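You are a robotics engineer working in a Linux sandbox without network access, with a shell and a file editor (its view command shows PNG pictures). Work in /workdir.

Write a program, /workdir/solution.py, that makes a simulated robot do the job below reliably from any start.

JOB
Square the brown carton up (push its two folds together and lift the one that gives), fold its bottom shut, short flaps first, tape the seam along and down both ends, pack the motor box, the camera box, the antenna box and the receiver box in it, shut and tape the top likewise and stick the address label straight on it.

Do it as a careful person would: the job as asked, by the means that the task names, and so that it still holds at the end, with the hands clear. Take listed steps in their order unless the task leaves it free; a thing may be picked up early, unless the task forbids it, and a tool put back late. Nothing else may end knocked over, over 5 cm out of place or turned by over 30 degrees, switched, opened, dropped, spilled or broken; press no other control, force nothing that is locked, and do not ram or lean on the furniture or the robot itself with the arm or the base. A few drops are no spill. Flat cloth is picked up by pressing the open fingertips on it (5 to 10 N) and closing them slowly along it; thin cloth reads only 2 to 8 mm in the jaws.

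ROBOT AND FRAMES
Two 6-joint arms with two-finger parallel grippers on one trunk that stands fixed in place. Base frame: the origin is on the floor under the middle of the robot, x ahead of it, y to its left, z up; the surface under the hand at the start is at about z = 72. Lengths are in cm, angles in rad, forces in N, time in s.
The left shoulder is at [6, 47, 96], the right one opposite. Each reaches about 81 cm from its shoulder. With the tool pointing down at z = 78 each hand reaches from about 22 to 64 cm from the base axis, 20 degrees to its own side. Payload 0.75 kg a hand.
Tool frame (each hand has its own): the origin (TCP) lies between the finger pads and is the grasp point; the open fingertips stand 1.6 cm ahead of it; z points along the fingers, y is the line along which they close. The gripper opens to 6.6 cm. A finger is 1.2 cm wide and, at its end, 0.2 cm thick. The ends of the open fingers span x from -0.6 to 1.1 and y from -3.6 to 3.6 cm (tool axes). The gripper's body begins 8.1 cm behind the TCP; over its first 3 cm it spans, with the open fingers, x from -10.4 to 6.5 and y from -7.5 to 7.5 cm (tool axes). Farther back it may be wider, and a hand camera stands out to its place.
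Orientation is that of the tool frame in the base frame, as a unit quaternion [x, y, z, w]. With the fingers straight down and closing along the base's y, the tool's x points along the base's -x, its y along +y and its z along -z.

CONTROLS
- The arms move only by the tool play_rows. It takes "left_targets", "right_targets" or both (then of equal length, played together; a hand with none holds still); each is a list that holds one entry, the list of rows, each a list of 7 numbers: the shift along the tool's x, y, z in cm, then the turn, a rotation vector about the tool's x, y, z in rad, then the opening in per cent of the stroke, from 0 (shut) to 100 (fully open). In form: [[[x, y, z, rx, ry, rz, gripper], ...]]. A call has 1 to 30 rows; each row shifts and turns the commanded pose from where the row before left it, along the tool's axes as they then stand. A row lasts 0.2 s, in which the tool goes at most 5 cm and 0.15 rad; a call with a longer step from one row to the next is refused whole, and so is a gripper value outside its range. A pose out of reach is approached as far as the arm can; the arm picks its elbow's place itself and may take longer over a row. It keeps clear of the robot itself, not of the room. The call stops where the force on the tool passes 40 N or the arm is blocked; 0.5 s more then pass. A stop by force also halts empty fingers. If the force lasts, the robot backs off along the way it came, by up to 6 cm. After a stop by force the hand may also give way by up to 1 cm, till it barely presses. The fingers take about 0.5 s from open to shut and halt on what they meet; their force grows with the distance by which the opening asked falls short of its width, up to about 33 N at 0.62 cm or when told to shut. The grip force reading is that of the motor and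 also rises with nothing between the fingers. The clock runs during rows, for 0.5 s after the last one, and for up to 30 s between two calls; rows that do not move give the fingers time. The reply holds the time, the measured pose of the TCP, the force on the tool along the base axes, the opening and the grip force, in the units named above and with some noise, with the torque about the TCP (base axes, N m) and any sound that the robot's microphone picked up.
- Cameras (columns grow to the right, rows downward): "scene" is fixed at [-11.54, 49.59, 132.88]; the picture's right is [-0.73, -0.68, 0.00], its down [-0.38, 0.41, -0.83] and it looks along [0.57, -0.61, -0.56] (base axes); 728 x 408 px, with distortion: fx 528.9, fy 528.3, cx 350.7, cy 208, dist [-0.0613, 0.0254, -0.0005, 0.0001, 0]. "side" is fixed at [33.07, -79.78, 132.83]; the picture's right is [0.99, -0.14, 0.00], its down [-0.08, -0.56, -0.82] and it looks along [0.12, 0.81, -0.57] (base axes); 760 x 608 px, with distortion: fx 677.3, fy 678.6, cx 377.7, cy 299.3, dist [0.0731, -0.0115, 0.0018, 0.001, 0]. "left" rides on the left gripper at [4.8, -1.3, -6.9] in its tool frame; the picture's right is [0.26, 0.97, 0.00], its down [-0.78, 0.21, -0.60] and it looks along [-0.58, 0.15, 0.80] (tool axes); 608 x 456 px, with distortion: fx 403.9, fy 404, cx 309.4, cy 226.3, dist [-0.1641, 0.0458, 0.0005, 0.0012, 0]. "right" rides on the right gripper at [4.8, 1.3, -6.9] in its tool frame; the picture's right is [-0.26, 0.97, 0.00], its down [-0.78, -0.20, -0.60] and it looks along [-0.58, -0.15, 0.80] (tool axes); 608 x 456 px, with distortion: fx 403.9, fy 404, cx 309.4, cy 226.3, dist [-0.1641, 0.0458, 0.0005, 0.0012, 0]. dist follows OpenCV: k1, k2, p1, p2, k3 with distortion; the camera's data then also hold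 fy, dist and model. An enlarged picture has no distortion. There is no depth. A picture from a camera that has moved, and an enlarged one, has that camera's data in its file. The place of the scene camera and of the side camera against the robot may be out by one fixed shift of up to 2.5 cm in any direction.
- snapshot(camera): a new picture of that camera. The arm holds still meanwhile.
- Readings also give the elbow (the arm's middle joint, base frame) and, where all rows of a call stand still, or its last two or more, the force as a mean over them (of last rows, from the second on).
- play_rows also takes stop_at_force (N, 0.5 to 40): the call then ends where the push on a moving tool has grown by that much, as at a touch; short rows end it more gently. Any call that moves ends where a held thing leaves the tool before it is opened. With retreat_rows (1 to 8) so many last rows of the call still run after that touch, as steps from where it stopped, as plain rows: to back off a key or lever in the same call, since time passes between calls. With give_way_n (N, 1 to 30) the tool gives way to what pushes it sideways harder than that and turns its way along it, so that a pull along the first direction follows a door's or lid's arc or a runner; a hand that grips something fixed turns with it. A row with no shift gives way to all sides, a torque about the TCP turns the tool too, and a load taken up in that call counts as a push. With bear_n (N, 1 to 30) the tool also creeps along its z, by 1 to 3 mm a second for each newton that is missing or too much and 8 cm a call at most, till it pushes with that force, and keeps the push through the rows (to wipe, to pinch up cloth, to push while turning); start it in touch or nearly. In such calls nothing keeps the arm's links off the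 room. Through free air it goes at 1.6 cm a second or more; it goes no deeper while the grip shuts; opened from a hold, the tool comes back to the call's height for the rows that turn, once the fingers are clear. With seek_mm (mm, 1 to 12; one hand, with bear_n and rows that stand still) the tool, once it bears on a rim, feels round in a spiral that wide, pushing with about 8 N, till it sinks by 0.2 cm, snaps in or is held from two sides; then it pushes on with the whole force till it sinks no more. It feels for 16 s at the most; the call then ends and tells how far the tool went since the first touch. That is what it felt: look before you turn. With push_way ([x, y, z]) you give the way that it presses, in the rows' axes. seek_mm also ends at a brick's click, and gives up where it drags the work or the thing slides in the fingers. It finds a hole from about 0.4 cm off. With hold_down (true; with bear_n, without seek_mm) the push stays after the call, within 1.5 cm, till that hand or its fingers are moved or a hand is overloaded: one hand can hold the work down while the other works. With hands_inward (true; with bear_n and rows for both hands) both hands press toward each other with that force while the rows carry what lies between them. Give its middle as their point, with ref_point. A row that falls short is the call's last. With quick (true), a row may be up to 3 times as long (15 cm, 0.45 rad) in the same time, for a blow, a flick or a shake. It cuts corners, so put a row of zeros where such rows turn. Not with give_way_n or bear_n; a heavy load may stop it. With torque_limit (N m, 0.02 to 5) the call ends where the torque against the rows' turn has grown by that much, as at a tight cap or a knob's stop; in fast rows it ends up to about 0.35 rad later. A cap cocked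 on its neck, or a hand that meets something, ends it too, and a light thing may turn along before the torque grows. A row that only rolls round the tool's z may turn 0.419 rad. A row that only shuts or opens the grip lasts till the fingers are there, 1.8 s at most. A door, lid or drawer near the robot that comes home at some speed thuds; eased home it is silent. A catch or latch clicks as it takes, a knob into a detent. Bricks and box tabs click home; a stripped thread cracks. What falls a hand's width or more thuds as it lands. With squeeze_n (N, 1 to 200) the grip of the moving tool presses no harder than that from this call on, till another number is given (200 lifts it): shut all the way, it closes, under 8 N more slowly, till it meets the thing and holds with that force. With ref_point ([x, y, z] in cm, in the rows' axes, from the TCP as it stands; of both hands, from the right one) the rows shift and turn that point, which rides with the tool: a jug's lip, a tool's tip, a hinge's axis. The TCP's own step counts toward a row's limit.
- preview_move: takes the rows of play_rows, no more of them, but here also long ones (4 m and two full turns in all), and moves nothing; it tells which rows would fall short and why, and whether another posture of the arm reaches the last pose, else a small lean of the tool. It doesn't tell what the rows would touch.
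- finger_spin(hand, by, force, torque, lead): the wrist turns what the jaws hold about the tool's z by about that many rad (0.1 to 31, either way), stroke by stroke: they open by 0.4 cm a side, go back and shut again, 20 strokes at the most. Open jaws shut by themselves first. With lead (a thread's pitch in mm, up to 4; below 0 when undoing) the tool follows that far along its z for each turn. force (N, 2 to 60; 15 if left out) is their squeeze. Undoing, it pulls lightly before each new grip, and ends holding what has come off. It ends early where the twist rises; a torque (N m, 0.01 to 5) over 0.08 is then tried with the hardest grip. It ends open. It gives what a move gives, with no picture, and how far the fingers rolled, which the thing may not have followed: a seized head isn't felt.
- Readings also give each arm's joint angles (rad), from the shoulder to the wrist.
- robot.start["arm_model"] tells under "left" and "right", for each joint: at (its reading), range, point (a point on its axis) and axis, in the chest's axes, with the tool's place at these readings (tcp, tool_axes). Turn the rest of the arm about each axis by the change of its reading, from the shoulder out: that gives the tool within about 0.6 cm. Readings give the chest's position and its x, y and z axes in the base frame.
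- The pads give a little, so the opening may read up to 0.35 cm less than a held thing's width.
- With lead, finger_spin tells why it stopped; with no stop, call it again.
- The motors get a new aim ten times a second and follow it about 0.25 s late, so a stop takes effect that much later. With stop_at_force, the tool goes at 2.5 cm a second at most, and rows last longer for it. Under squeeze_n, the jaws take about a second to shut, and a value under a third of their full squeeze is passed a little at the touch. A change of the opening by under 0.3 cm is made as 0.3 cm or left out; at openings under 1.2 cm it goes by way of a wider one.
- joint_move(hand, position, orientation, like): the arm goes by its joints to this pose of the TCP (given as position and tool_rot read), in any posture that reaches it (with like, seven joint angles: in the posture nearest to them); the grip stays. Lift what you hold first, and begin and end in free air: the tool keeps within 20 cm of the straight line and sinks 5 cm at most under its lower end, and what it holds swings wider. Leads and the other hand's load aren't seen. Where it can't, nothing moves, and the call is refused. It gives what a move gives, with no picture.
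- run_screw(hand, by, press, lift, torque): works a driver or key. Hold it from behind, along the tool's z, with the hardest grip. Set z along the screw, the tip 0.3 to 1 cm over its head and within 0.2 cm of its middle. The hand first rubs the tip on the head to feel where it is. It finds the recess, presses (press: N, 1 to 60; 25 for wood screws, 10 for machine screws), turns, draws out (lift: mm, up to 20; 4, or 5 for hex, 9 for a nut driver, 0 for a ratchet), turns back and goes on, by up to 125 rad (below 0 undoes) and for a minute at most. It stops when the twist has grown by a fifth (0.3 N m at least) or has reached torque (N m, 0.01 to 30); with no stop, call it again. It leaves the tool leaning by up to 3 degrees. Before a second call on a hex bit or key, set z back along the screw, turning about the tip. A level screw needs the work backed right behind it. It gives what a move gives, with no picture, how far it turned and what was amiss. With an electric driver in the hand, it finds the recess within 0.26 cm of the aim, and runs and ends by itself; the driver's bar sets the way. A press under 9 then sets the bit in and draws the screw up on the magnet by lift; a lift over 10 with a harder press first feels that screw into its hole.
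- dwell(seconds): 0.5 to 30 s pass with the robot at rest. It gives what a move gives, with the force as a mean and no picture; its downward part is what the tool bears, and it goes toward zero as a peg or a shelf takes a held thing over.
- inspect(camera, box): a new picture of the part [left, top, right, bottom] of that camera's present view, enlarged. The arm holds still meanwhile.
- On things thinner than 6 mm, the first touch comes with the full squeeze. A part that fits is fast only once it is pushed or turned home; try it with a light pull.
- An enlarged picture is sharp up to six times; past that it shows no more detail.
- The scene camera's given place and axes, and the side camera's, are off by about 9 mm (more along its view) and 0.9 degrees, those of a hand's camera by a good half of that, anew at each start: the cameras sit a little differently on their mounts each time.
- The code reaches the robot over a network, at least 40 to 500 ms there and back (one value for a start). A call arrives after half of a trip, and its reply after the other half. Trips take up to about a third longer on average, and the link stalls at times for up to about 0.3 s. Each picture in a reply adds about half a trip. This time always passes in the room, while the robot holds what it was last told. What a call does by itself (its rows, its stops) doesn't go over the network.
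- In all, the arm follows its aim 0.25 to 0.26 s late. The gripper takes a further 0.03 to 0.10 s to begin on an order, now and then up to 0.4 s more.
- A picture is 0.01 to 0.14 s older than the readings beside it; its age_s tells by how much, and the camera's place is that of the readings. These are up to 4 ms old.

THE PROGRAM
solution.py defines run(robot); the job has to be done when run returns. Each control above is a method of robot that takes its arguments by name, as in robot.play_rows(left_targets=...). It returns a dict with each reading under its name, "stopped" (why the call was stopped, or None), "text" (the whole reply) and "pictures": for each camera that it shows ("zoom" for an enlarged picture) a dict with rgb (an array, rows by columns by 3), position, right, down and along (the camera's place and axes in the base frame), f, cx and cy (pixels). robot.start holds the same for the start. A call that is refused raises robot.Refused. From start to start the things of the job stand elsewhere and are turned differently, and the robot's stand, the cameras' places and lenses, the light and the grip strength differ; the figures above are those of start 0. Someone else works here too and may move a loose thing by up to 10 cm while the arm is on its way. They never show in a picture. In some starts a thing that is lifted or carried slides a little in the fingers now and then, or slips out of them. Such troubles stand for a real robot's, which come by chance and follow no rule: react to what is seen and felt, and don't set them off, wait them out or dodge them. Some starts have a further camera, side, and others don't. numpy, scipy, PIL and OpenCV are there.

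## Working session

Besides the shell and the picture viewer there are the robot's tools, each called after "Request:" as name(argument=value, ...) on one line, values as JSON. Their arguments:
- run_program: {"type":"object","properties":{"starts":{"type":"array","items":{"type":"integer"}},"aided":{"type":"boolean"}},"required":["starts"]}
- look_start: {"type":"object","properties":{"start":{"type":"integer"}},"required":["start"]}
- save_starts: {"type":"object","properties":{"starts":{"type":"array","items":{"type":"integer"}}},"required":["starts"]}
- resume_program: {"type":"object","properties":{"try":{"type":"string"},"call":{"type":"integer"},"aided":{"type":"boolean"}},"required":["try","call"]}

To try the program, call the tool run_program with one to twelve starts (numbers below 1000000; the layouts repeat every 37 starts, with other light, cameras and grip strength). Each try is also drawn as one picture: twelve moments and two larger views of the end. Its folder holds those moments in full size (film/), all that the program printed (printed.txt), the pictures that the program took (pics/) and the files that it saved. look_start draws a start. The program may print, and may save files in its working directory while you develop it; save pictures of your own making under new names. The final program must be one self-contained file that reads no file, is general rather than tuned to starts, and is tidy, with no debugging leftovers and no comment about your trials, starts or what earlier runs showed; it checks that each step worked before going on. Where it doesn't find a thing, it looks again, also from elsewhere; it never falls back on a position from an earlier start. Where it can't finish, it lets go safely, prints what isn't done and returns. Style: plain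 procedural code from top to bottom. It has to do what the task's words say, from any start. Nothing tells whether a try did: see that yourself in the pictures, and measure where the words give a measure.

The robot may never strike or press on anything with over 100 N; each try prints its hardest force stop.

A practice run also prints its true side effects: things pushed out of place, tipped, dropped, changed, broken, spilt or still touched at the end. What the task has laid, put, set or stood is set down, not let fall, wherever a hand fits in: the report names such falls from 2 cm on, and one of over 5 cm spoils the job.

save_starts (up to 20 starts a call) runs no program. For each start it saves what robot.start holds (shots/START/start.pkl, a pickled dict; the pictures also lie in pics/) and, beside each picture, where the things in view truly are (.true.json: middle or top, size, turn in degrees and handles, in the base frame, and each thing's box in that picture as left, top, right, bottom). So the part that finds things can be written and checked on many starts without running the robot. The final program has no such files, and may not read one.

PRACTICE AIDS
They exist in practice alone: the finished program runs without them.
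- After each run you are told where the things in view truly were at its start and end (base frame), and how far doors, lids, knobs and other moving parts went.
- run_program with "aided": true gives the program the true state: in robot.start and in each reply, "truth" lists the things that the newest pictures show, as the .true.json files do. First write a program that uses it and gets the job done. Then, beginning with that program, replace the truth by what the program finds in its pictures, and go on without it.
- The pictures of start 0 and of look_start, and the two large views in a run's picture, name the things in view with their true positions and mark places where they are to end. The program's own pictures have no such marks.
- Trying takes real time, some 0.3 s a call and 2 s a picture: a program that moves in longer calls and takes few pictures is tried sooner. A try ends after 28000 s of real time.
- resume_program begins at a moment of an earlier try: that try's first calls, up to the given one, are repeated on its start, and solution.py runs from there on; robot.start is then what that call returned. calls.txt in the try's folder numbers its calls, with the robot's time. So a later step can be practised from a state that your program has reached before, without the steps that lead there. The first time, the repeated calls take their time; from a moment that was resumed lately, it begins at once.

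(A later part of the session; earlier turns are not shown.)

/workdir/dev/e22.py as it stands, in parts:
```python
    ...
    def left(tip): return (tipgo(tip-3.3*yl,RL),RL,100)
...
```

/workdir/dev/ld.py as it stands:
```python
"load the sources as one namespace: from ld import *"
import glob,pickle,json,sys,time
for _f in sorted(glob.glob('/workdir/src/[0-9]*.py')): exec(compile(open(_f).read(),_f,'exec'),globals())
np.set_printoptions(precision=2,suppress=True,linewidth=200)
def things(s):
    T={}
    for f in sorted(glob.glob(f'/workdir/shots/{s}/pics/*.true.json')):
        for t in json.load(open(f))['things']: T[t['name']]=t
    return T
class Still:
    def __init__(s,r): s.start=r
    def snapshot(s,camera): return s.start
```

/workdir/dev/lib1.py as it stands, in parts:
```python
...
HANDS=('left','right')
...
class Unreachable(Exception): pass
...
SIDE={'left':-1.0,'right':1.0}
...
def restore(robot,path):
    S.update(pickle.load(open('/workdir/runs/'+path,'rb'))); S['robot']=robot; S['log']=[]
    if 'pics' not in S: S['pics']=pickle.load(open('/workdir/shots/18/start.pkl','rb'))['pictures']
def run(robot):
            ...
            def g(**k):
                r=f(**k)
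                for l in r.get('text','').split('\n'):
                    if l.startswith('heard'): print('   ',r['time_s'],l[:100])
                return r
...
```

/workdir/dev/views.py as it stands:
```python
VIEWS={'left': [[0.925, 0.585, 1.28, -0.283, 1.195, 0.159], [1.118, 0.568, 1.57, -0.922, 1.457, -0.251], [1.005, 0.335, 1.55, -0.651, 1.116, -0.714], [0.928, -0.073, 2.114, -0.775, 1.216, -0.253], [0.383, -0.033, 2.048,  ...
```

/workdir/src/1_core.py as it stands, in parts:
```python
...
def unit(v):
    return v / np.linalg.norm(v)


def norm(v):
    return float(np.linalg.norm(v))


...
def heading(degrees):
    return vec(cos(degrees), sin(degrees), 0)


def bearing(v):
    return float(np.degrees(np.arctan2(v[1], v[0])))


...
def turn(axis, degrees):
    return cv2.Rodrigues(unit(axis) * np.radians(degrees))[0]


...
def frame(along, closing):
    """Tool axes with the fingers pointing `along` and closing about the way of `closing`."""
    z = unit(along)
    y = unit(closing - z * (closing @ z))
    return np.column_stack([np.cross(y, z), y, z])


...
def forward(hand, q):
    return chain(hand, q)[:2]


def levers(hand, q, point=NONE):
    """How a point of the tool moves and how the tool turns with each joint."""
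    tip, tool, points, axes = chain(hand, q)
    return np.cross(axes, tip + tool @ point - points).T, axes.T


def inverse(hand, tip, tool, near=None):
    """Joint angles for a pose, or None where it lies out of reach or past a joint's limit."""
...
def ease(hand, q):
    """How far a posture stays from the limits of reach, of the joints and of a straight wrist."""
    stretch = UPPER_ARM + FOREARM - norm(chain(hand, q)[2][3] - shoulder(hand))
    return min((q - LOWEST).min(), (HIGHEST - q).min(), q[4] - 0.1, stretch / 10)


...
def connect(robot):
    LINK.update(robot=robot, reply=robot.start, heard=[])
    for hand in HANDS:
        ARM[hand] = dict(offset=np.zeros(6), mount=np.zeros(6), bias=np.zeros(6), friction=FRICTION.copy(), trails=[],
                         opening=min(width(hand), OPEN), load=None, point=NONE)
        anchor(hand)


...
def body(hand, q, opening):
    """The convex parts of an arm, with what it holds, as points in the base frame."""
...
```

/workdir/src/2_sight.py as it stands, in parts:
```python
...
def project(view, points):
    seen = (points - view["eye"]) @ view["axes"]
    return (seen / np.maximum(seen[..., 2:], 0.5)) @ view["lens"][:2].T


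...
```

```bash
cd /workdir; for e in e34 e35 e36; do echo "#### $e"; cat dev/$e.py; done; cat dev/mont.py; cat dev/geo.py
```

```text
#### e34
def main(robot):
    c0=pickle.load(open('/workdir/runs/043_start18/ck_turned.pkl','rb'))
    init(robot,OFF18); S['T']=c0['T']; S['pics']=c0['pics']; S['at']={}; hear(); S['g']['right']=0
    for k,name in ((2,'antenna box'),(3,'motor box')):
        t=S['T'][name]; print(t); a=np.radians(t['yaw']); y=A(-np.sin(a),np.cos(a),0); y*=np.sign(y[1]) or 1; e=A(np.cos(a),np.sin(a),0); c=A(t['centre']); h=t['size'][2]; g=100; R=frame(-Z,y); R2=frame(-Z,(0,1,0))
        if k==2: c=c+2.5*e+0.5*Z; g=75; R1=frame(-Z-0.45*e,y); R2=R2@R.T@R1; R=R1
        jmove({'left':(tipgo(c-18*R[:,2],R),R,g)},learn=True); go('left',tipgo(c-5*R[:,2],R),learn=True); settle('left'); go('left',tipgo(c,R),v=1); hold('left',0,4); show('grip','left')
        shift('left',A(-4,0,1)); shift('left',15*Z); P=A(10-11*(k//2),20-10*(k%2),83.4+c[2]-72)
        jmove({'left':(tipgo(P+7*Z,R2),R2,0)},learn=True); go('left',tipgo(P+1.5*Z,R2),learn=True); settle('left'); go('left',tipgo(P,R2),v=0.5); show('set','left'); hold('left',100,3); shift('left',7*Z); snap('left'); print(S['T'][name]['centre'])
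    checkpoint('parked')
    t=S['T']['address label']; print(t); c=A(t['centre']); a=np.radians(t['yaw']+90); d=A(np.cos(a),np.sin(a),0)
    b=np.radians(13); R=frame(d*np.cos(b)-Z*np.sin(b),Z); 
    tip=c-3.0*d
    jmove({'left':(A(34,24,98),frame(d-Z,Z+d),60)}); go('left',tipgo(tip-4*d+5*Z,R),R,40,learn=True); snap('left'); go('left',tipgo(tip-3*d,R),R,learn=True); settle('left'); snap('left')
    go('left',tipgo(tip,R),v=0.7); settle('left'); zoom('side',c,10); hold('left',0,5); show('pinch','left'); zoom('side',c,10); snap('left')
    checkpoint('pinch')
    for k in range(4):
        shift('left',-1*d+1.5*Z,v=0.7); show('pull','left'); zoom('side',c,10); print(S['T']['address label'])
    snap('left')
    checkpoint('label')
#### e35
def lab(tag):
    t=S['T']['address label']; print('  label',tag,t['centre'],t['yaw'],t['tilt'],t['foot_top_z'],'tip',pose('left')[0]+1.6*pose('left')[1][:,2],'w',S['r']['left_width'])
def main(robot):
    c0=pickle.load(open('/workdir/runs/046_start18/ck_label.pkl','rb'))
    init(robot,OFF18); S['T']=c0['T']; S['pics']=c0['pics']; S['at']={}; hear(); S['g']['right']=0; S['g']['left']=0
    shift('left',12*Z,learn=True); snap('left'); lab('up')
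    p,R=pose('left'); t=S['T']['address label']; print(R.T@(A(t['centre'])-p),R[:,2],R[:,1])
    M=A(38.4,-6,90.1); d=A(1,0,0)
    b=np.radians(20); R=frame(d*np.cos(b)-Z*np.sin(b),Z); tip=M-2.5*d-2*R[:,0]
    print(S['q']['left'],ik('left',tipgo(tip+12*Z,R),R)); shift('left',A(-5,0,8)); jmove({'left':(tipgo(tip+16*Z,R),R,0)}); go('left',tipgo(tip+8*Z,R),R,learn=True); snap('left'); lab('over')
    go('left',tipgo(tip+3.5*Z,R),R,learn=True); settle('left'); snap('side'); lab('near')
    checkpoint('near')
    for z in (2.5,2,1.5,1,0.6):
        go('left',tipgo(tip+z*Z,R),v=0.5); lab(z); show('down','left')
    zoom('side',M,10); hold('left',15,3); lab('open'); zoom('side',M,10)
    for k in range(3):
        shift('left',-1*d,v=0.5); lab('back')
    zoom('side',M,10); shift('left',5*Z); lab('up'); snap('left')
    checkpoint('laid')
    R=frame(-Z,(0,1,0)); shift('left',A(0,3,8)); jmove({'left':(tipgo(M+12*Z,R),R,0)},learn=True); snap('left')
    for s in (0,3,-3):
        go('left',tipgo(M+s*d+1*Z,R),learn=True); go('left',tipgo(M+s*d,R),F={'left':-6*Z},v=0.4); hold('left',n=3); show('press','left'); lab('press'); shift('left',2*Z,F={'left':0*Z})
    shift('left',5*Z); zoom('side',M,10); lab('end'); print(S['T'].keys())
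#### e36
def lab(tag):
    t=S['T']['address label']; print('  label',tag,t)
def main(robot):
    restore(robot,'048_start18/ck_laid.pkl'); hear(); S['bias']['right']*=0
    shift('left',A(-3,10,8)); h='right'
    M=A(38.2,-5.4,90.2); d=A(1,0,0); R=frame(-Z+A(0.05,0.12,0),(0,1,0))
    shift(h,8*Z); jmove({h:(tipgo(M+6*Z,R),R,0)},learn=True); snap(h); zoom('side',M,10)
    for s in (0,3,-3):
        go(h,tipgo(M+s*d+1*Z,R),learn=True); settle(h); go(h,tipgo(M+s*d,R),F={h:-6*Z},v=0.4); hold(h,n=3); show('press',h); lab('press'); shift(h,2*Z,F={h:0*Z}); zoom('side',M,10)
    shift(h,4*Z); zoom('side',M,10); lab('end'); print(S['T'].keys())
    go(h,tipgo(M+1*Z,R),learn=True); go(h,tipgo(M,R),F={h:-2*Z},v=0.4); shift(h,A(0,-2,0),v=0.5); lab('dragged'); angles(); shift(h,4*Z,F={h:0*Z}); zoom('side',M,10)
#!/usr/bin/env python3
import sys,cv2,numpy as np,os
# mont.py out ncols width files...
out,n,w=sys.argv[1],int(sys.argv[2]),int(sys.argv[3])
ims=[]
for f in sys.argv[4:]:
    im=cv2.imread(f)
    if im is None: continue
    h=int(im.shape[0]*w/im.shape[1]); im=cv2.resize(im,(w,h),interpolation=cv2.INTER_AREA if w<im.shape[1] else cv2.INTER_CUBIC)
    cv2.putText(im,os.path.basename(f)[:-4],(4,14),0,0.45,(0,255,255),1); ims.append(im)
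rows=[]
for i in range(0,len(ims),n):
    r=ims[i:i+n]; H=max(a.shape[0] for a in r)
    r=[np.pad(a,((0,H-a.shape[0]),(0,0),(0,0))) for a in r]
    while len(r)<n: r.append(np.zeros_like(r[0]))
    rows.append(np.hstack(r))
cv2.imwrite(out,np.vstack(rows),[cv2.IMWRITE_JPEG_QUALITY,90])
import numpy as np
from scipy.spatial import cKDTree
import lib1 as L
def box(x,y,z,s=1.0):
    g=[np.linspace(a,b,max(2,int((b-a)/s)+2)) for a,b in (x,y,z)]
    return np.stack(np.meshgrid(*g,indexing='ij'),-1).reshape(-1,3)
def hand(h,w):
    P=[]
    for d in np.arange(0,9.4,0.6):
        hx=0.55+0.33*d if d<7.3 else 2
        for s in (1,-1):
            for y in (w/2+0.09*d,w/2+min(0.15+0.36*d,2.55)):
                for x in np.linspace(-hx,hx,4): P.append((x,s*y,1.6-d))
    P=[np.array(P),box((-2,2),(-7.5,7.5),(-10.3,-7.7),1.3),box((3.5,6.5),(L.SIDE[h]*1.3-1.2,L.SIDE[h]*1.3+1.2),(-9,-7.3),1.3),box((-12,-6.5),(-2.3,2.3),(-14,-9.3),1.5),box((-4.3,1.7),(-3,3),(-17.4,-9),1.5),box((-2,2),(-2.5,2.5),(-22,-17),1.7)]
    return np.vstack(P)
_c={}
def cloud(h,q,w,extra=None):
    k=(h,round(w*2)/2)
    if k not in _c: _c[k]=hand(*k)
    p,R,pts,ax=L.chain(h,q); X=_c[k] if extra is None else np.vstack([_c[k],extra])
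    out=[p+X@R.T]; el,wr=pts[2],pts[3]; F=L.frame(wr-el,ax[1])
    out.append(el+box((-2.5,2.5),(-2.8,2.8),(-3,30),2.5)@F.T)
    return np.vstack(out)
def gun_cloud(grip=-9.4):
    "tool frame, z along the gun, y = gun v"
    a=np.linspace(0,6.28,28); P=[]
    for x in (-2.9,0,2.9):
        P+=[(x,1+5.35*np.sin(t),3.85+5.35*np.cos(t)) for t in a]+[(x,-5.05+1.2*np.sin(t),14.4+1.2*np.cos(t)) for t in a[::3]]+[(x,-4.3-0.2*k,6+k) for k in range(8)]
    P=np.vstack([P,box((-1.8,1.8),(-2.7,-0.5),(-14.9,-2))]); return P-(0,-1.6,grip)
def gap(a,b): return cKDTree(a).query(b)[0].min()
```

```bash
cd /workdir; python3 dev/lay.py; cat shots/18/pics/000_left.true.json | head -c 1500
```

```text
['brown carton', 'motor box', 'brown carton inside', 'camera box', 'antenna box', 'receiver box', 'address label', 'label feeder', 'brown carton left bottom flap', 'brown carton back bottom flap', 'brown carton front bottom flap', 'brown carton back wall', 'brown carton right bottom flap', 'brown carton left wall', 'brown carton right wall', 'brown carton back top flap']
{"time_s": 0.0, "things": [{"name": "brown carton", "centre": [41.5, -1.5, 72.2], "size": [22.0, 10.1, 0.4], "yaw": -90.0, "tilt": 0, "foot_top_z": [72.0, 72.3], "box": [-9, 54, 4, 96]}, {"name": "motor box", "centre": [36.5, 33.3, 74.0], "size": [5.2, 5.2, 4.0], "yaw": 87.0, "tilt": 0, "foot_top_z": [72.0, 76.0], "box": [248, -22, 348, 84]}, {"name": "brown carton inside", "top": [37.0, -1.5, 79.8], "size": [20.8, 13.8], "yaw": -90.0}, {"name": "camera box", "centre": [29.5, 20.0, 73.8], "size": [5.6, 4.4, 3.6], "yaw": -96.0, "tilt": 0, "foot_top_z": [72.0, 75.6]}, {"name": "antenna box", "centre": [44.6, 27.9, 73.4], "size": [9.2, 3.8, 2.8], "yaw": 112.0, "tilt": 0, "foot_top_z": [72.0, 74.8], "box": [139, 79, 271, 150]},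 {"name": "receiver box", "centre": [38.5, 18.8, 73.2], "size": [6.6, 4.4, 2.4], "yaw": -4.0, "tilt": 0, "foot_top_z": [72.0, 74.4], "box": [50, -18, 134, 75]}, {"name": "address label", "centre": [51.8, 27.0, 79.5], "size": [6.0, 9.0, 0.0], "yaw": -90.0, "tilt": 0, "foot_top_z": [79.4, 79.6], "box": [149, 185, 217, 281]}, {"name": "brown carton left bottom flap", "centre": [33.0, 2.0, 72.8], "handles": [[30.0, -0.4, 72.9]], "moves": "turns", "axis": [0.0, -1.0, 0.03], "pivot": [36.8, 2.0, 72.8], "now": 0.0, "shut_open": [90.0, 0.0]}, {"name": "label feeder", "centre": [55.6, 27.0, 75.7], "size": [12.0, 11.8, 7.5], "yaw": -90.0, "tilt": 0, "foot_top_z": [72.0, 79.5], "box": [134, 171, 260, 322]}, {"name": "brown carton front bottom flap", "centre": [32.6, -
```

View /workdir/v/a.jpg

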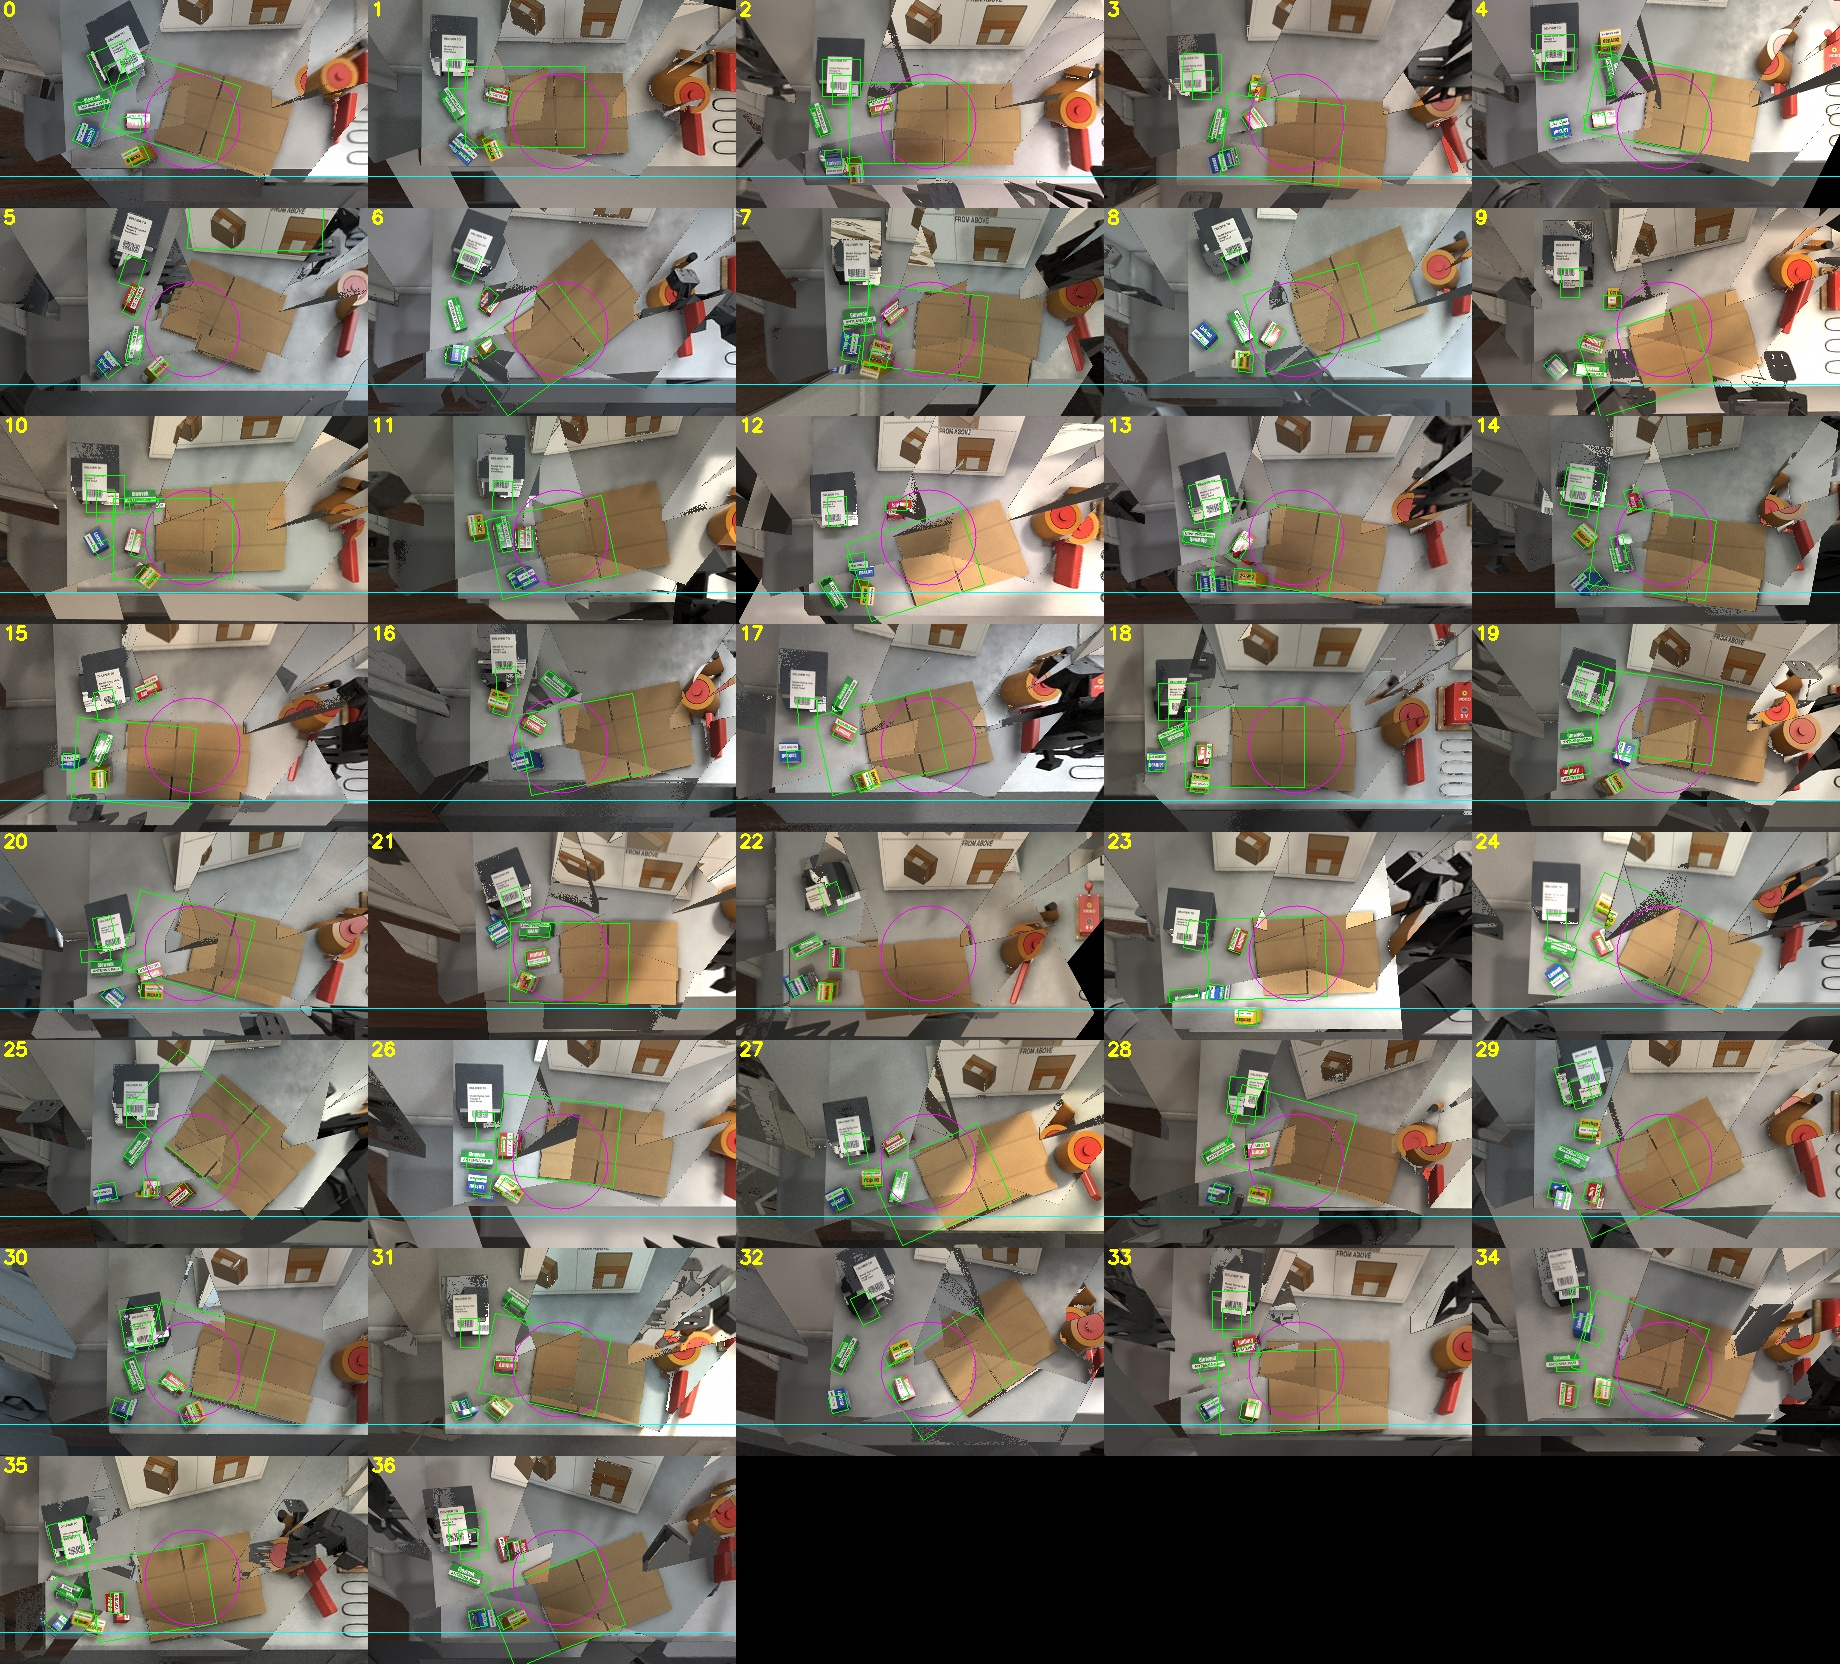

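```bash
cd /workdir; python3 - <<'E'
import sys; sys.path.insert(0,'dev')
from ld import *
from views import VIEWS
st=pickle.load(open('shots/18/start.pkl','rb')); connect(Still(st))
for h in HANDS:
    for i,q in enumerate(VIEWS[h]):
        q=np.array(q); tip,tool=forward(h,q); eye=tip+tool@LENS[h]; g=tool@GAZE[h]; t=(74-eye[2])/g[2]
        P=np.vstack(body(h,q,6.6)[:6])
        print(h,i,q,'eye',eye.round(),'look',(eye+t*g).round()[:2],'d %.0f'%t,'el %.0f az %.0f'%(np.degrees(np.arcsin(-g[2])),bearing(g)),'minz %.0f maxx %.0f'%(P[:,2].min(),P[:,0].max()))
for s in range(37):
    st=pickle.load(open(f'shots/{s}/start.pkl','rb')); print(s,st['left_position'],st['right_position'],end=' | ')
E
python3 -c "
import pickle
v=pickle.load(open('/workdir/runs/007_start18/views.pkl','rb')); print(type(v),len(v)); print({k:(type(x)) for k,x in v[0].items()} if isinstance(v[0],dict) else [type(x) for x in v[0]])"; cat dev/ba3.py | head -60
```

```text
left 0 [ 0.93  0.58  1.28 -0.28  1.2   0.16] eye [36. 11. 96.] look [58.  2.] d 32 el 42 az -22 minz 87 maxx 48
left 1 [ 1.12  0.57  1.57 -0.92  1.46 -0.25] eye [33. 16. 97.] look [54. 15.] d 31 el 48 az -5 minz 87 maxx 42
left 2 [ 1.    0.34  1.55 -0.65  1.12 -0.71] eye [ 37.  16. 103.] look [53. -2.] d 38 el 51 az -50 minz 94 maxx 45
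left 3 [ 0.93 -0.07  2.11 -0.78  1.22 -0.25] eye [ 29.  32. 104.] look [56. 23.] d 41 el 47 az -20 minz 94 maxx 39
left 4 [ 0.38 -0.03  2.05 -0.2   0.81 -1.22] eye [ 40.  40. 101.] look [52. 19.] d 36 el 48 az -60 minz 92 maxx 47
left 5 [ 0.15 -0.44  2.51  0.23  0.83 -1.19] eye [25. 45. 98.] look [45. 20.] d 40 el 36 az -51 minz 90 maxx 35
left 6 [ 0.6   0.47  1.43  0.25  1.14 -0.73] eye [42. 21. 97.] look [53. -3.] d 35 el 41 az -66 minz 89 maxx 52
left 7 [ 0.73  0.64  0.98  0.36  1.72 -0.13] eye [ 36.  13. 104.] look [42. -3.] d 35 el 61 az -71 minz 94 maxx 52
left 8 [ 0.36  0.45  1.31  0.38  1.8  -0.05] eye [ 40.  28. 106.] look [44. 19.] d 34 el 72 az -67 minz 95 maxx 58
left 9 [ 0.35  0.9   1.2   1.01  1.79 -0.25] eye [43. 23. 93.] look [38. -1.] d 31 el 39 az -102 minz 84 maxx 60
left 10 [0.22 0.03 2.4  1.54 0.9  0.34] eye [ 34.  28. 101.] look [41. 16.] d 30 el 64 az -56 minz 88 maxx 42
left 11 [ 0.58 -0.16  2.57  1.79  0.63 -0.17] eye [ 24.  22. 101.] look [42. 10.] d 34 el 51 az -33 minz 90 maxx 37
left 12 [ 0.39  0.11  2.4   1.61  0.93 -0.65] eye [27. 24. 97.] look [49.  3.] d 38 el 37 az -44 minz 88 maxx 43
left 13 [-0.2  -0.23  2.74  1.38  1.17 -0.59] eye [22. 37. 99.] look [49. 19.] d 41 el 38 az -33 minz 90 maxx 37
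left 14 [0.77 0.25 1.96 1.14 0.39 0.16] eye [32.  9. 98.] look [56. -0.] d 36 el 42 az -22 minz 89 maxx 47
left 15 [0.27 0.08 1.94 0.74 1.11 0.96] eye [ 38.  26. 105.] look [42. 25.] d 31 el 83 az -17 minz 94 maxx 48
left 16 [ 0.83 -0.04  1.96  0.33  1.02  1.07] eye [ 24.  16. 105.] look [38. 17.] d 34 el 64 az 7 minz 94 maxx 40
left 17 [ 1.06  0.07  1.85 -0.01  0.94  1.23] eye [ 21.  10. 102.] look [46. 12.] d 38 el 49 az 5 minz 93 maxx 37
left 18 [0.57 0.34 1.61 0.11 0.79 1.23] eye [44. 16. 99.] look [62. 25.] d 33 el 51 az 25 minz 90 maxx 56
left 19 [0.62 0.49 1.24 0.6  1.14 1.64] eye [ 45.   7. 108.] look [45.  7.] d 34 el 89 az 31 minz 97 maxx 53
left 20 [ 0.95  0.04  1.98 -0.25  0.65  2.5 ] eye [ 31.  11. 103.] look [41. 21.] d 33 el 63 az 46 minz 93 maxx 38
left 21 [ 0.97  0.86  0.92 -0.52  0.65  2.65] eye [45. -9. 98.] look [62. -1.] d 30 el 53 az 23 minz 88 maxx 54
left 22 [0.   0.17 2.22 1.55 0.71 2.02] eye [48. 41. 96.] look [44. 10.] d 38 el 36 az -98 minz 88 maxx 50
left 23 [ 1.12  0.54  1.05 -0.79  1.8  -1.48] eye [ 37.  11. 113.] look [44. 15.] d 40 el 79 az 26 minz 102 maxx 42
left 24 [ 1.1   0.69  0.97 -0.82  1.75 -2.29] eye [ 41.   5. 107.] look [39. 25.] d 38 el 59 az 97 minz 96 maxx 42
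left 25 [ 1.29  0.71  1.19 -1.21  1.11 -2.49] eye [ 33.  -8. 102.] look [56.  7.] d 40 el 46 az 35 minz 93 maxx 41
right 0 [0.38 0.44 1.31 0.6  1.24 1.44] eye [ 49. -18. 107.] look [ 50. -19.] d 33 el 87 az -62 minz 96 maxx 58
right 1 [0.78 0.54 1.23 0.99 0.87 1.45] eye [ 40.   2. 110.] look [41. 15.] d 38 el 69 az 85 minz 97 maxx 48
right 2 [0.76 0.32 1.8  1.46 0.39 1.39] eye [ 41.  -6. 104.] look [42.  7.] d 33 el 66 az 87 minz 91 maxx 46
right 3 [0.63 0.62 0.96 0.62 1.13 2.03] eye [ 50.  -4. 110.] look [46.  0.] d 37 el 81 az 135 minz 100 maxx 56
right 4 [ 0.95  0.79  0.99 -0.1   0.7   1.94] eye [41.  8. 98.] look [59.  4.] d 30 el 52 az -13 minz 88 maxx 51
right 5 [ 0.79  0.33  1.61 -0.13  0.78  1.48] eye [38. -9. 99.] look [ 62. -20.] d 36 el 44 az -23 minz 90 maxx 51
right 6 [ 1.14  0.43  1.66 -0.53  0.41  2.02] eye [27.  3. 96.] look [57.  2.] d 38 el 36 az -1 minz 88 maxx 40
right 7 [ 1.03  0.09  1.99 -0.41  0.5   2.7 ] eye [ 30.  -8. 102.] look [ 42. -16.] d 32 el 62 az -32 minz 91 maxx 37
right 8 [ 0.96  0.05  1.94 -0.31  1.05  0.63] eye [ 25. -20. 100.] look [ 58. -17.] d 42 el 38 az 6 minz 92 maxx 40
right 9 [ 1.17  0.27  1.79 -0.56  1.52  0.03] eye [ 24. -21. 101.] look [ 45. -20.] d 34 el 52 az 3 minz 91 maxx 33
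right 10 [ 0.96  0.37  1.38 -0.13  1.72 -0.12] eye [ 28. -17. 106.] look [ 40. -13.] d 34 el 69 az 23 minz 96 maxx 40
right 11 [0.48 0.02 1.9  0.49 1.13 0.45] eye [ 31. -23. 105.] look [ 48. -18.] d 36 el 60 az 17 minz 95 maxx 48
right 12 [0.4  0.15 1.98 1.13 1.04 0.14] eye [ 34. -21. 104.] look [49. -4.] d 38 el 52 az 49 minz 94 maxx 50
right 13 [ 0.62  0.52  1.22  0.19  1.68 -0.85] eye [ 41. -23. 102.] look [38. -4.] d 34 el 56 az 96 minz 93 maxx 51
right 14 [ 0.91  0.74  0.76 -0.11  1.78 -0.58] eye [ 38. -11. 104.] look [45.  3.] d 34 el 63 az 64 minz 95 maxx 47
right 15 [ 0.96  0.46  1.47 -0.55  0.99 -0.76] eye [ 40. -14.  99.] look [51.  5.] d 33 el 49 az 59 minz 89 maxx 47
right 16 [ 0.37  0.13  2.09 -0.06  0.46 -1.45] eye [ 43. -38.  95.] look [ 53. -15.] d 32 el 40 az 67 minz 86 maxx 50
right 17 [ 0.08  0.2   1.93  0.6   1.1  -0.9 ] eye [ 38. -39.  96.] look [ 58. -16.] d 38 el 36 az 50 minz 88 maxx 54
right 18 [ 0.96  0.53  1.17 -0.63  1.67 -1.72] eye [ 43. -15. 108.] look [ 40. -19.] d 34 el 82 az -129 minz 97 maxx 45
right 19 [ 1.16  0.53  1.69 -1.43  0.98 -0.92] eye [38. -8. 99.] look [52. -1.] d 30 el 58 az 27 minz 85 maxx 44
right 20 [ 1.37  0.27  2.11 -1.34  1.37 -0.92] eye [ 26. -17. 102.] look [ 47. -19.] d 35 el 54 az -7 minz 87 maxx 34
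right 21 [ 1.49  0.2   2.03 -1.35  1.07 -1.65] eye [ 22.  -7. 104.] look [ 39. -11.] d 35 el 59 az -13 minz 91 maxx 29
right 22 [ 1.29  0.23  1.98 -1.34  0.64 -2.18] eye [ 26.  -3. 102.] look [42. -7.] d 32 el 60 az -16 minz 91 maxx 34
right 23 [ 1.21  0.64  1.25 -1.23  0.67 -2.04] eye [ 36.   8. 106.] look [52. 14.] d 36 el 62 az 18 minz 92 maxx 43
right 24 [ 0.78  0.52  1.18 -0.12  0.88 -2.77] eye [ 52.  -7. 107.] look [46. -2.] d 33 el 76 az 133 minz 96 maxx 53
right 25 [-0.06 -0.28  2.67  1.75  0.52  1.96] eye [ 36. -46.  98.] look [ 42. -15.] d 40 el 38 az 79 minz 90 maxx 40
0 [38.29, 16.44, 97.7] [32.37, -14.18, 105.67] | 1 [38.52, 23.07, 102.04] [33.82, -9.75, 98.93] | 2 [38.45, 16.16, 96.17] [39.74, -12.49, 96.45] | 3 [39.36, 13.67, 97.15] [31.65, -15.69, 103.37] | 4 [36.81, 19.7, 99.86] [31.82, -15.29, 104.6] | 5 [32.28, 14.21, 99.5] [40.31, -22.77, 96.23] | 6 [39.15, 23.8, 98.78] [33.02, -12.29, 99.15] | 7 [34.11, 8.83, 104.11] [40.68, -23.32, 97.46] | 8 [34.18, 8.85, 103.06] [36.15, -20.85, 102.65] | 9 [39.48, 13.06, 95.59] [38.99, -14.7, 96.33] | 10 [33.21, 11.92, 104.76] [32.15, -14.6, 104.75] | 11 [33.45, 11.14, 104.85] [36.63, -25.68, 97.83] | 12 [33.18, 11.96, 104.21] [37.67, -17.77, 100.03] | 13 [36.99, 19.43, 98.86] [32.43, -13.78, 99.22] | 14 [39.93, 11.65, 95.46] [36.49, -20.19, 101.64] | 15 [38.86, 26.39, 104.57] [34.26, -8.14, 98.84] | 16 [40.76, 8.15, 95.87] [39.71, -29.43, 96.94] | 17 [35.05, 22.68, 103.85] [34.87, -5.01, 99.69] | 18 [36.65, 34.42, 95.93] [35.09, -3.6, 100.74] | 19 [34.38, 7.81, 100.73] [32.16, -14.51, 104.15] | 20 [33.37, 11.35, 104.12] [36.21, -20.69, 98.42] | 21 [35.08, 2.78, 98.26] [44.96, -29.49, 99.2] | 22 [44.68, 37.45, 100.42] [35.03, -3.47, 99.07] | 23 [32.94, 12.8, 105.04] [40.12, -11.04, 95.59] | 24 [30.66, 17.54, 105.68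] [33.63, -10.42, 101.07] | 25 [34.6, 6.54, 100.04] [36.15, -20.78, 97.51] | 26 [32.7, 13.27, 101.42] [37.35, -18.42, 96.39] | 27 [28.43, 4.87, 103.87] [38.35, -26.05, 99.46] | 28 [38.51, 15.96, 98.37] [35.58, -21.79, 104.36] | 29 [36.31, 20.55, 98.26] [28.03, -6.62, 104.84] | 30 [34.24, 8.32, 100.93] [40.37, -30.71, 103.1] | 31 [32.04, 14.77, 105.17] [32.7, -13.21, 103.53] | 32 [28.25, 5.94, 105.1] [46.85, -37.15, 96.51] | 33 [39.26, 13.9, 97.27] [36.17, -20.83, 105.45] | 34 [32.13, 14.6, 104.79] [32.95, -12.57, 102.2] | 35 [43.98, 32.22, 97.01] [28.52, -4.14, 101.66] | 36 [38.51, 15.99, 95.21] [31.71, -15.48, 104.93] | <class 'list'> 52
{'h': <class 'str'>, 'qc': <class 'list'>, 'r': <class 'dict'>, 'pic': <class 'dict'>}
exec(open('/workdir/dev/ba2.py').read().split("if __name__")[0])
x0,P,r,sd=pickle.load(open(run+'/free.pkl','rb'))
def grav(h,q):
    p,R,pts,ax=chain(h,q); sh,el,wr=pts[0],pts[2],pts[3]
    ms=[(0.8,sh+(el-sh)*0.75,2),(0.32,el+(wr-el)*0.35,3),(0.42,el+(wr-el)*0.85,4),(0.12,wr+R[:,2]*4.5,5),(0.60,wr+R[:,2]*11-R[:,0]*1.0,6)]
    return A([sum(m*9.81*(np.cross(c-pts[j],-Z)@ax[j])/100 for m,c,k in ms if k>j) for j in range(6)])
G=A([grav(v['h'],q) for v,q in zip(V,Q)])
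DIR=np.sign(np.diff(np.vstack([Q[:1],Q]),axis=0))
J=A([jac(v['h'],q) for v,q in zip(V,Q)])
def mk(feats,post=None):
    def model(x):
        w=x[12:12+12*len(feats)].reshape(len(feats),2,6); dq=sum(w[k][hi]*f for k,f in enumerate(feats)); d=np.einsum('nij,nj->ni',J,dq)
        if post: d=post(d,x[12+12*len(feats):])
        return apply(d[:,:3],Rot.from_rotvec(d[:,3:]).as_matrix(),x[:12])
    return model
m=np.r_[[.4]*3,[.008]*3,[.4]*3,[.008]*3]
for name,feats in (('off',[1]),('off+G',[1,G]),('off+sgnG',[1,np.tanh(G/0.03)]),('off+G+sgn',[1,G,np.tanh(G/0.03)]),('off+G+sgn+dir',[1,G,np.tanh(G/0.03),DIR]),('off+G+sin+cos',[1,G,np.sin(Q),np.cos(Q)])):
    print(name); x,P2,r,sd=ba(mk(feats),np.r_[m,[0.03]*12*len(feats)],P,iters=14)
    print(x[:12]*np.tile([1,1,1,57,57,57],2)); print(np.degrees(x[12:]).reshape(-1,12))
```

```bash
cd /workdir; cat > dev/design.py <<'E'
from ld import *
rng=np.random.default_rng(int(sys.argv[1]))
st=pickle.load(open('/workdir/shots/18/start.pkl','rb')); connect(Still(st))
K=np.array([[404,0,309],[0,404,226],[0,0,1.]])
CAM={h:frame(GAZE[h],vec(-0.26*SIDE[h],0.97,0)) for h in HANDS}
CAM={h:np.column_stack([C[:,1],-C[:,0],C[:,2]]) for h,C in CAM.items()}
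k=rng.random(50); L=np.vstack([np.c_[66+9.6*k*.6,rng.uniform(-30,10,50),72+26.5*k*.6],np.c_[rng.uniform(28,58,20),rng.uniform(8,30,20),rng.uniform(74,79,20)],np.c_[rng.uniform(35,60,8),rng.uniform(-70,-45,8),rng.uniform(72,78,8)]])
N=np.vstack([np.tile(unit(vec(-.94,0,.34)),(50,1)),np.tile(Z,(28,1))])
usual=np.r_[np.radians([0.7,0.7,0.9,2.5,2.5,2.5]),[0.5]*3,[0.009]*3]
def cam(h,q,x):
    tip,tool=forward(h,q+x[:6]); return dict(eye=tip+tool@(LENS[h]+x[6:9]),axes=tool@CAM[h]@cv2.Rodrigues(x[9:])[0],lens=K)
def info(h,q):
    v=cam(h,q,np.zeros(12)); p=project(v,L); d=v['eye']-L; dist=np.linalg.norm(d,axis=1)
    vis=(p[:,0]>20)&(p[:,0]<590)&(p[:,1]>15)&(p[:,1]<330)&((d*N).sum(1)/dist>0.55)&((L-v['eye'])@v['axes'][:,2]>5)
    Jx=np.stack([(project(cam(h,q,np.eye(12)[i]*usual*0.01),L)-p)/0.01 for i in range(12)],-1)
    Jp=np.stack([(project(v,L+np.eye(3)[i]*0.01)-p)/0.01 for i in range(3)],-1)
    w=vis[:,None,None]/2.5
    J=np.zeros((len(L),2,24)); o=12*HANDS.index(h); J[:,:,o:o+12]=Jx; J=J*w; Jp=Jp*w
    return np.einsum('nai,naj->ij',J,J),np.einsum('nai,naj->nij',J,Jp),np.einsum('nai,naj->nij',Jp,Jp),vis.sum()
def safe(h,q):
    if q is None or ease(h,q)<0.2 or abs(q[3])>1.9 or abs(q[5])>2.5: return False
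    P=np.vstack(body(h,q,6.6)); return P[:,2].min()>90.5 and P[:,0].max()<57 and (P[:,1]*SIDE[h]).max()<-1.5 and P[:,0].min()>8
def pose_of(h,eye,tgt,roll):
    C=frame(tgt-eye,heading(roll)); C=np.column_stack([C[:,1],-C[:,0],C[:,2]]); tool=C@CAM[h].T
    return inverse(h,eye-tool@LENS[h],tool)
def cands(h,n,tg=None,steep=0,zr=(98,122)):
    out=[]
    while len(out)<n:
        eye=vec(rng.uniform(18,52),-SIDE[h]*rng.uniform(4,58),rng.uniform(*zr)); t=vec(rng.uniform(42,72),rng.uniform(-25,22),76) if tg is None else vec(*tg,74)
        if unit(eye-t)[2]<steep: continue
        q=pose_of(h,eye,t,rng.uniform(-180,180))
        if safe(h,q): out.append((h,q,info(h,q)))
    return out
WORK=[]
for h in HANDS:
    s=SIDE[h]
    for tip,tool in ((vec(40,-10-s*11,84),frame(vec(0,s,-.2),Z*s)),(vec(40,-10-s*8,90),frame(vec(.4,0,-.9),Y)),(vec(40,-s*25,74),frame(-Z,Y)),(vec(40,-10-s*11,80),frame(vec(0,s,-.2),X)),(vec(10,-s*4,85),frame(-Z,Y))):
        q=inverse(h,tip,tool)
        if q is None: q=inverse(h,tip,tool@turn(Z,180))
        if q is None: continue
        J=np.zeros((3,24)); o=12*HANDS.index(h); J[:,o:o+6]=levers(h,q)[0]*usual[:6]; WORK.append(J)
W=np.vstack(WORK)
def cost(sel):
    A=np.eye(24)+sum(c[2][0] for c in sel); B=sum(c[2][1] for c in sel); C=sum(c[2][2] for c in sel)+np.eye(3)*1e-4
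    S=A-np.einsum('nij,njk,nlk->il',B,np.linalg.inv(C),B,optimize=True)
    return np.sqrt(np.trace(W@np.linalg.solve(S,W.T))/len(WORK))
slots={'left':[cands('left',60,(42,18),.93,(112,122)),cands('left',60,(47,10),.75,(104,115))]+[cands('left',500)]*6,'right':[cands('right',60,(43,-16),.93,(112,122)),cands('right',60,(46,-48),.9,(108,120)),cands('right',60,(52,-38),.7,(104,118))]+[cands('right',500)]*5}
S=[(h,i) for h in HANDS for i in range(8)]; sel={k:slots[k[0]][k[1]][rng.integers(60)] for k in S}
wq=vec(1,1,1,.6,.6,.5)
def tour(h,sel,order=False):
    Q=[sel[h,i][1] for i in range(8)]; q0=vec(.8,.3,1.4,0,1.5,.8); o=[]; left=list(range(8)); tot=0
    while left:
        i=min(left,key=lambda i:np.abs((Q[i]-q0)*wq).max()); tot+=np.abs((Q[i]-q0)*wq).max(); q0=Q[i]; o.append(i); left.remove(i)
    return o if order else tot
f=lambda sel:cost(list(sel.values()))+0.006*(tour('left',sel)+tour('right',sel))
for it in range(3):
    for k in S:
        cs=slots[k[0]][k[1]]; cs=[cs[i] for i in rng.permutation(len(cs))[:160]]+[sel[k]]
        sel[k]=min(cs,key=lambda c:f({**sel,k:c}))
    print(it,cost(list(sel.values())),tour('left',sel),tour('right',sel))
for h in HANDS:
    for i in tour(h,sel,True):
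        q=sel[h,i][1]; v=cam(h,q,np.zeros(12)); g=v['axes'][:,2]; t=(74-v['eye'][2])/g[2]
        print(h,i,tuple(float(x) for x in q.round(2)),'eye',v['eye'].round(),'look',(v['eye']+t*g).round()[:2],'n',sel[h,i][2][3])
E
cd dev; time python3 design.py 1
```

```text
0 0.11772299122675725 5.706294124632921 4.7592873796415285
1 0.11915985371469509 4.001089950574491 4.170846387104472
2 0.11514970699856317 4.012886764192995 4.170846387104472
left 6 (0.78, 0.15, 1.3, 0.42, 1.1, 1.03) eye [ 32.   8. 120.] look [69. -7.] n 54
left 3 (0.77, 0.53, 0.82, 0.11, 1.68, 0.44) eye [ 37.  11. 113.] look [67.  2.] n 54
left 7 (0.65, 0.6, 1.08, 0.06, 1.23, -0.9) eye [ 48.  18. 100.] look [ 59. -11.] n 31
left 0 (0.86, 0.19, 1.18, -0.58, 1.79, -1.64) eye [ 40.  25. 122.] look [42. 18.] n 31
left 4 (0.99, 0.34, 1.65, -1.13, 1.08, -0.97) eye [ 42.  17. 106.] look [61.  8.] n 42
left 5 (0.91, 0.19, 1.77, -0.53, 0.74, -0.89) eye [ 39.  19. 102.] look [ 50. -11.] n 41
left 1 (-0.03, 0.02, 1.83, 0.98, 1.67, 0.28) eye [ 35.  36. 114.] look [47. 10.] n 63
left 2 (-0.45, 0.14, 2.23, 1.61, 1.62, 0.32) eye [ 39.  49. 109.] look [69.  3.] n 34
right 2 (0.82, 0.2, 1.48, -0.1, 1.56, 1.27) eye [ 31. -15. 108.] look [ 52. -38.] n 20
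right 0 (0.21, 0.03, 1.75, 0.89, 1.37, 1.0) eye [ 39. -26. 115.] look [ 43. -16.] n 22
right 5 (-0.14, 0.06, 1.6, 1.15, 1.26, 1.27) eye [ 49. -39. 122.] look [ 62. -17.] n 56
right 7 (-0.36, 0.51, 1.62, 1.42, 1.83, 0.97) eye [ 50. -50. 108.] look [45. -1.] n 14
right 1 (-0.44, 0.07, 1.52, 0.26, 2.0, -0.37) eye [ 32. -57. 115.] look [ 46. -48.] n 18
right 3 (0.16, 0.02, 2.07, 0.86, 1.04, -0.89) eye [ 34. -34. 100.] look [72.  7.] n 40
right 6 (0.74, 0.12, 1.47, -0.1, 1.21, -0.61) eye [ 37. -23. 111.] look [67. 17.] n 53
right 4 (0.64, 0.59, 0.84, 0.22, 1.54, -0.29) eye [ 43. -16. 108.] look [67. 15.] n 47
real	0m8.706s
user	0m8.704s
sys	0m0.120s
```

```bash
cd /workdir; head -20 runs/022_start18/calls.txt; ls runs/022_start18; tail -5 runs/022_start18/calls.txt; grep CHECK runs/022_start18/printed.txt; df -h /workdir | tail -1; du -sh runs shots
```

```text
1 4.6 s play_rows
2 5.6 s play_rows
3 6.6 s play_rows
4 7.6 s play_rows
5 9.4 s play_rows
6 10.7 s dwell
7 11.9 s play_rows
8 12.2 s snapshot
9 13.7 s play_rows
10 14.0 s snapshot
11 15.4 s play_rows
12 15.7 s snapshot
13 17.4 s play_rows
14 17.7 s snapshot
15 19.2 s play_rows
16 19.6 s snapshot
17 21.0 s dwell
18 24.1 s play_rows
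19 24.4 s snapshot
20 28.4 s play_rows
calls.txt
ck_free.pkl
ck_over.pkl
ck_sq.pkl
film
film.png
log.pkl
pics
printed.txt
solution.py
52 75.4 s play_rows
53 75.8 s snapshot
54 77.3 s play_rows
55 77.7 s snapshot
56 79.1 s dwell
CHECKPOINT sq 53.0
CHECKPOINT over 65.8
CHECKPOINT free 79.1
/dev/vda        252G  2.4G   79G   3% /
702M	runs
205M	shots
```

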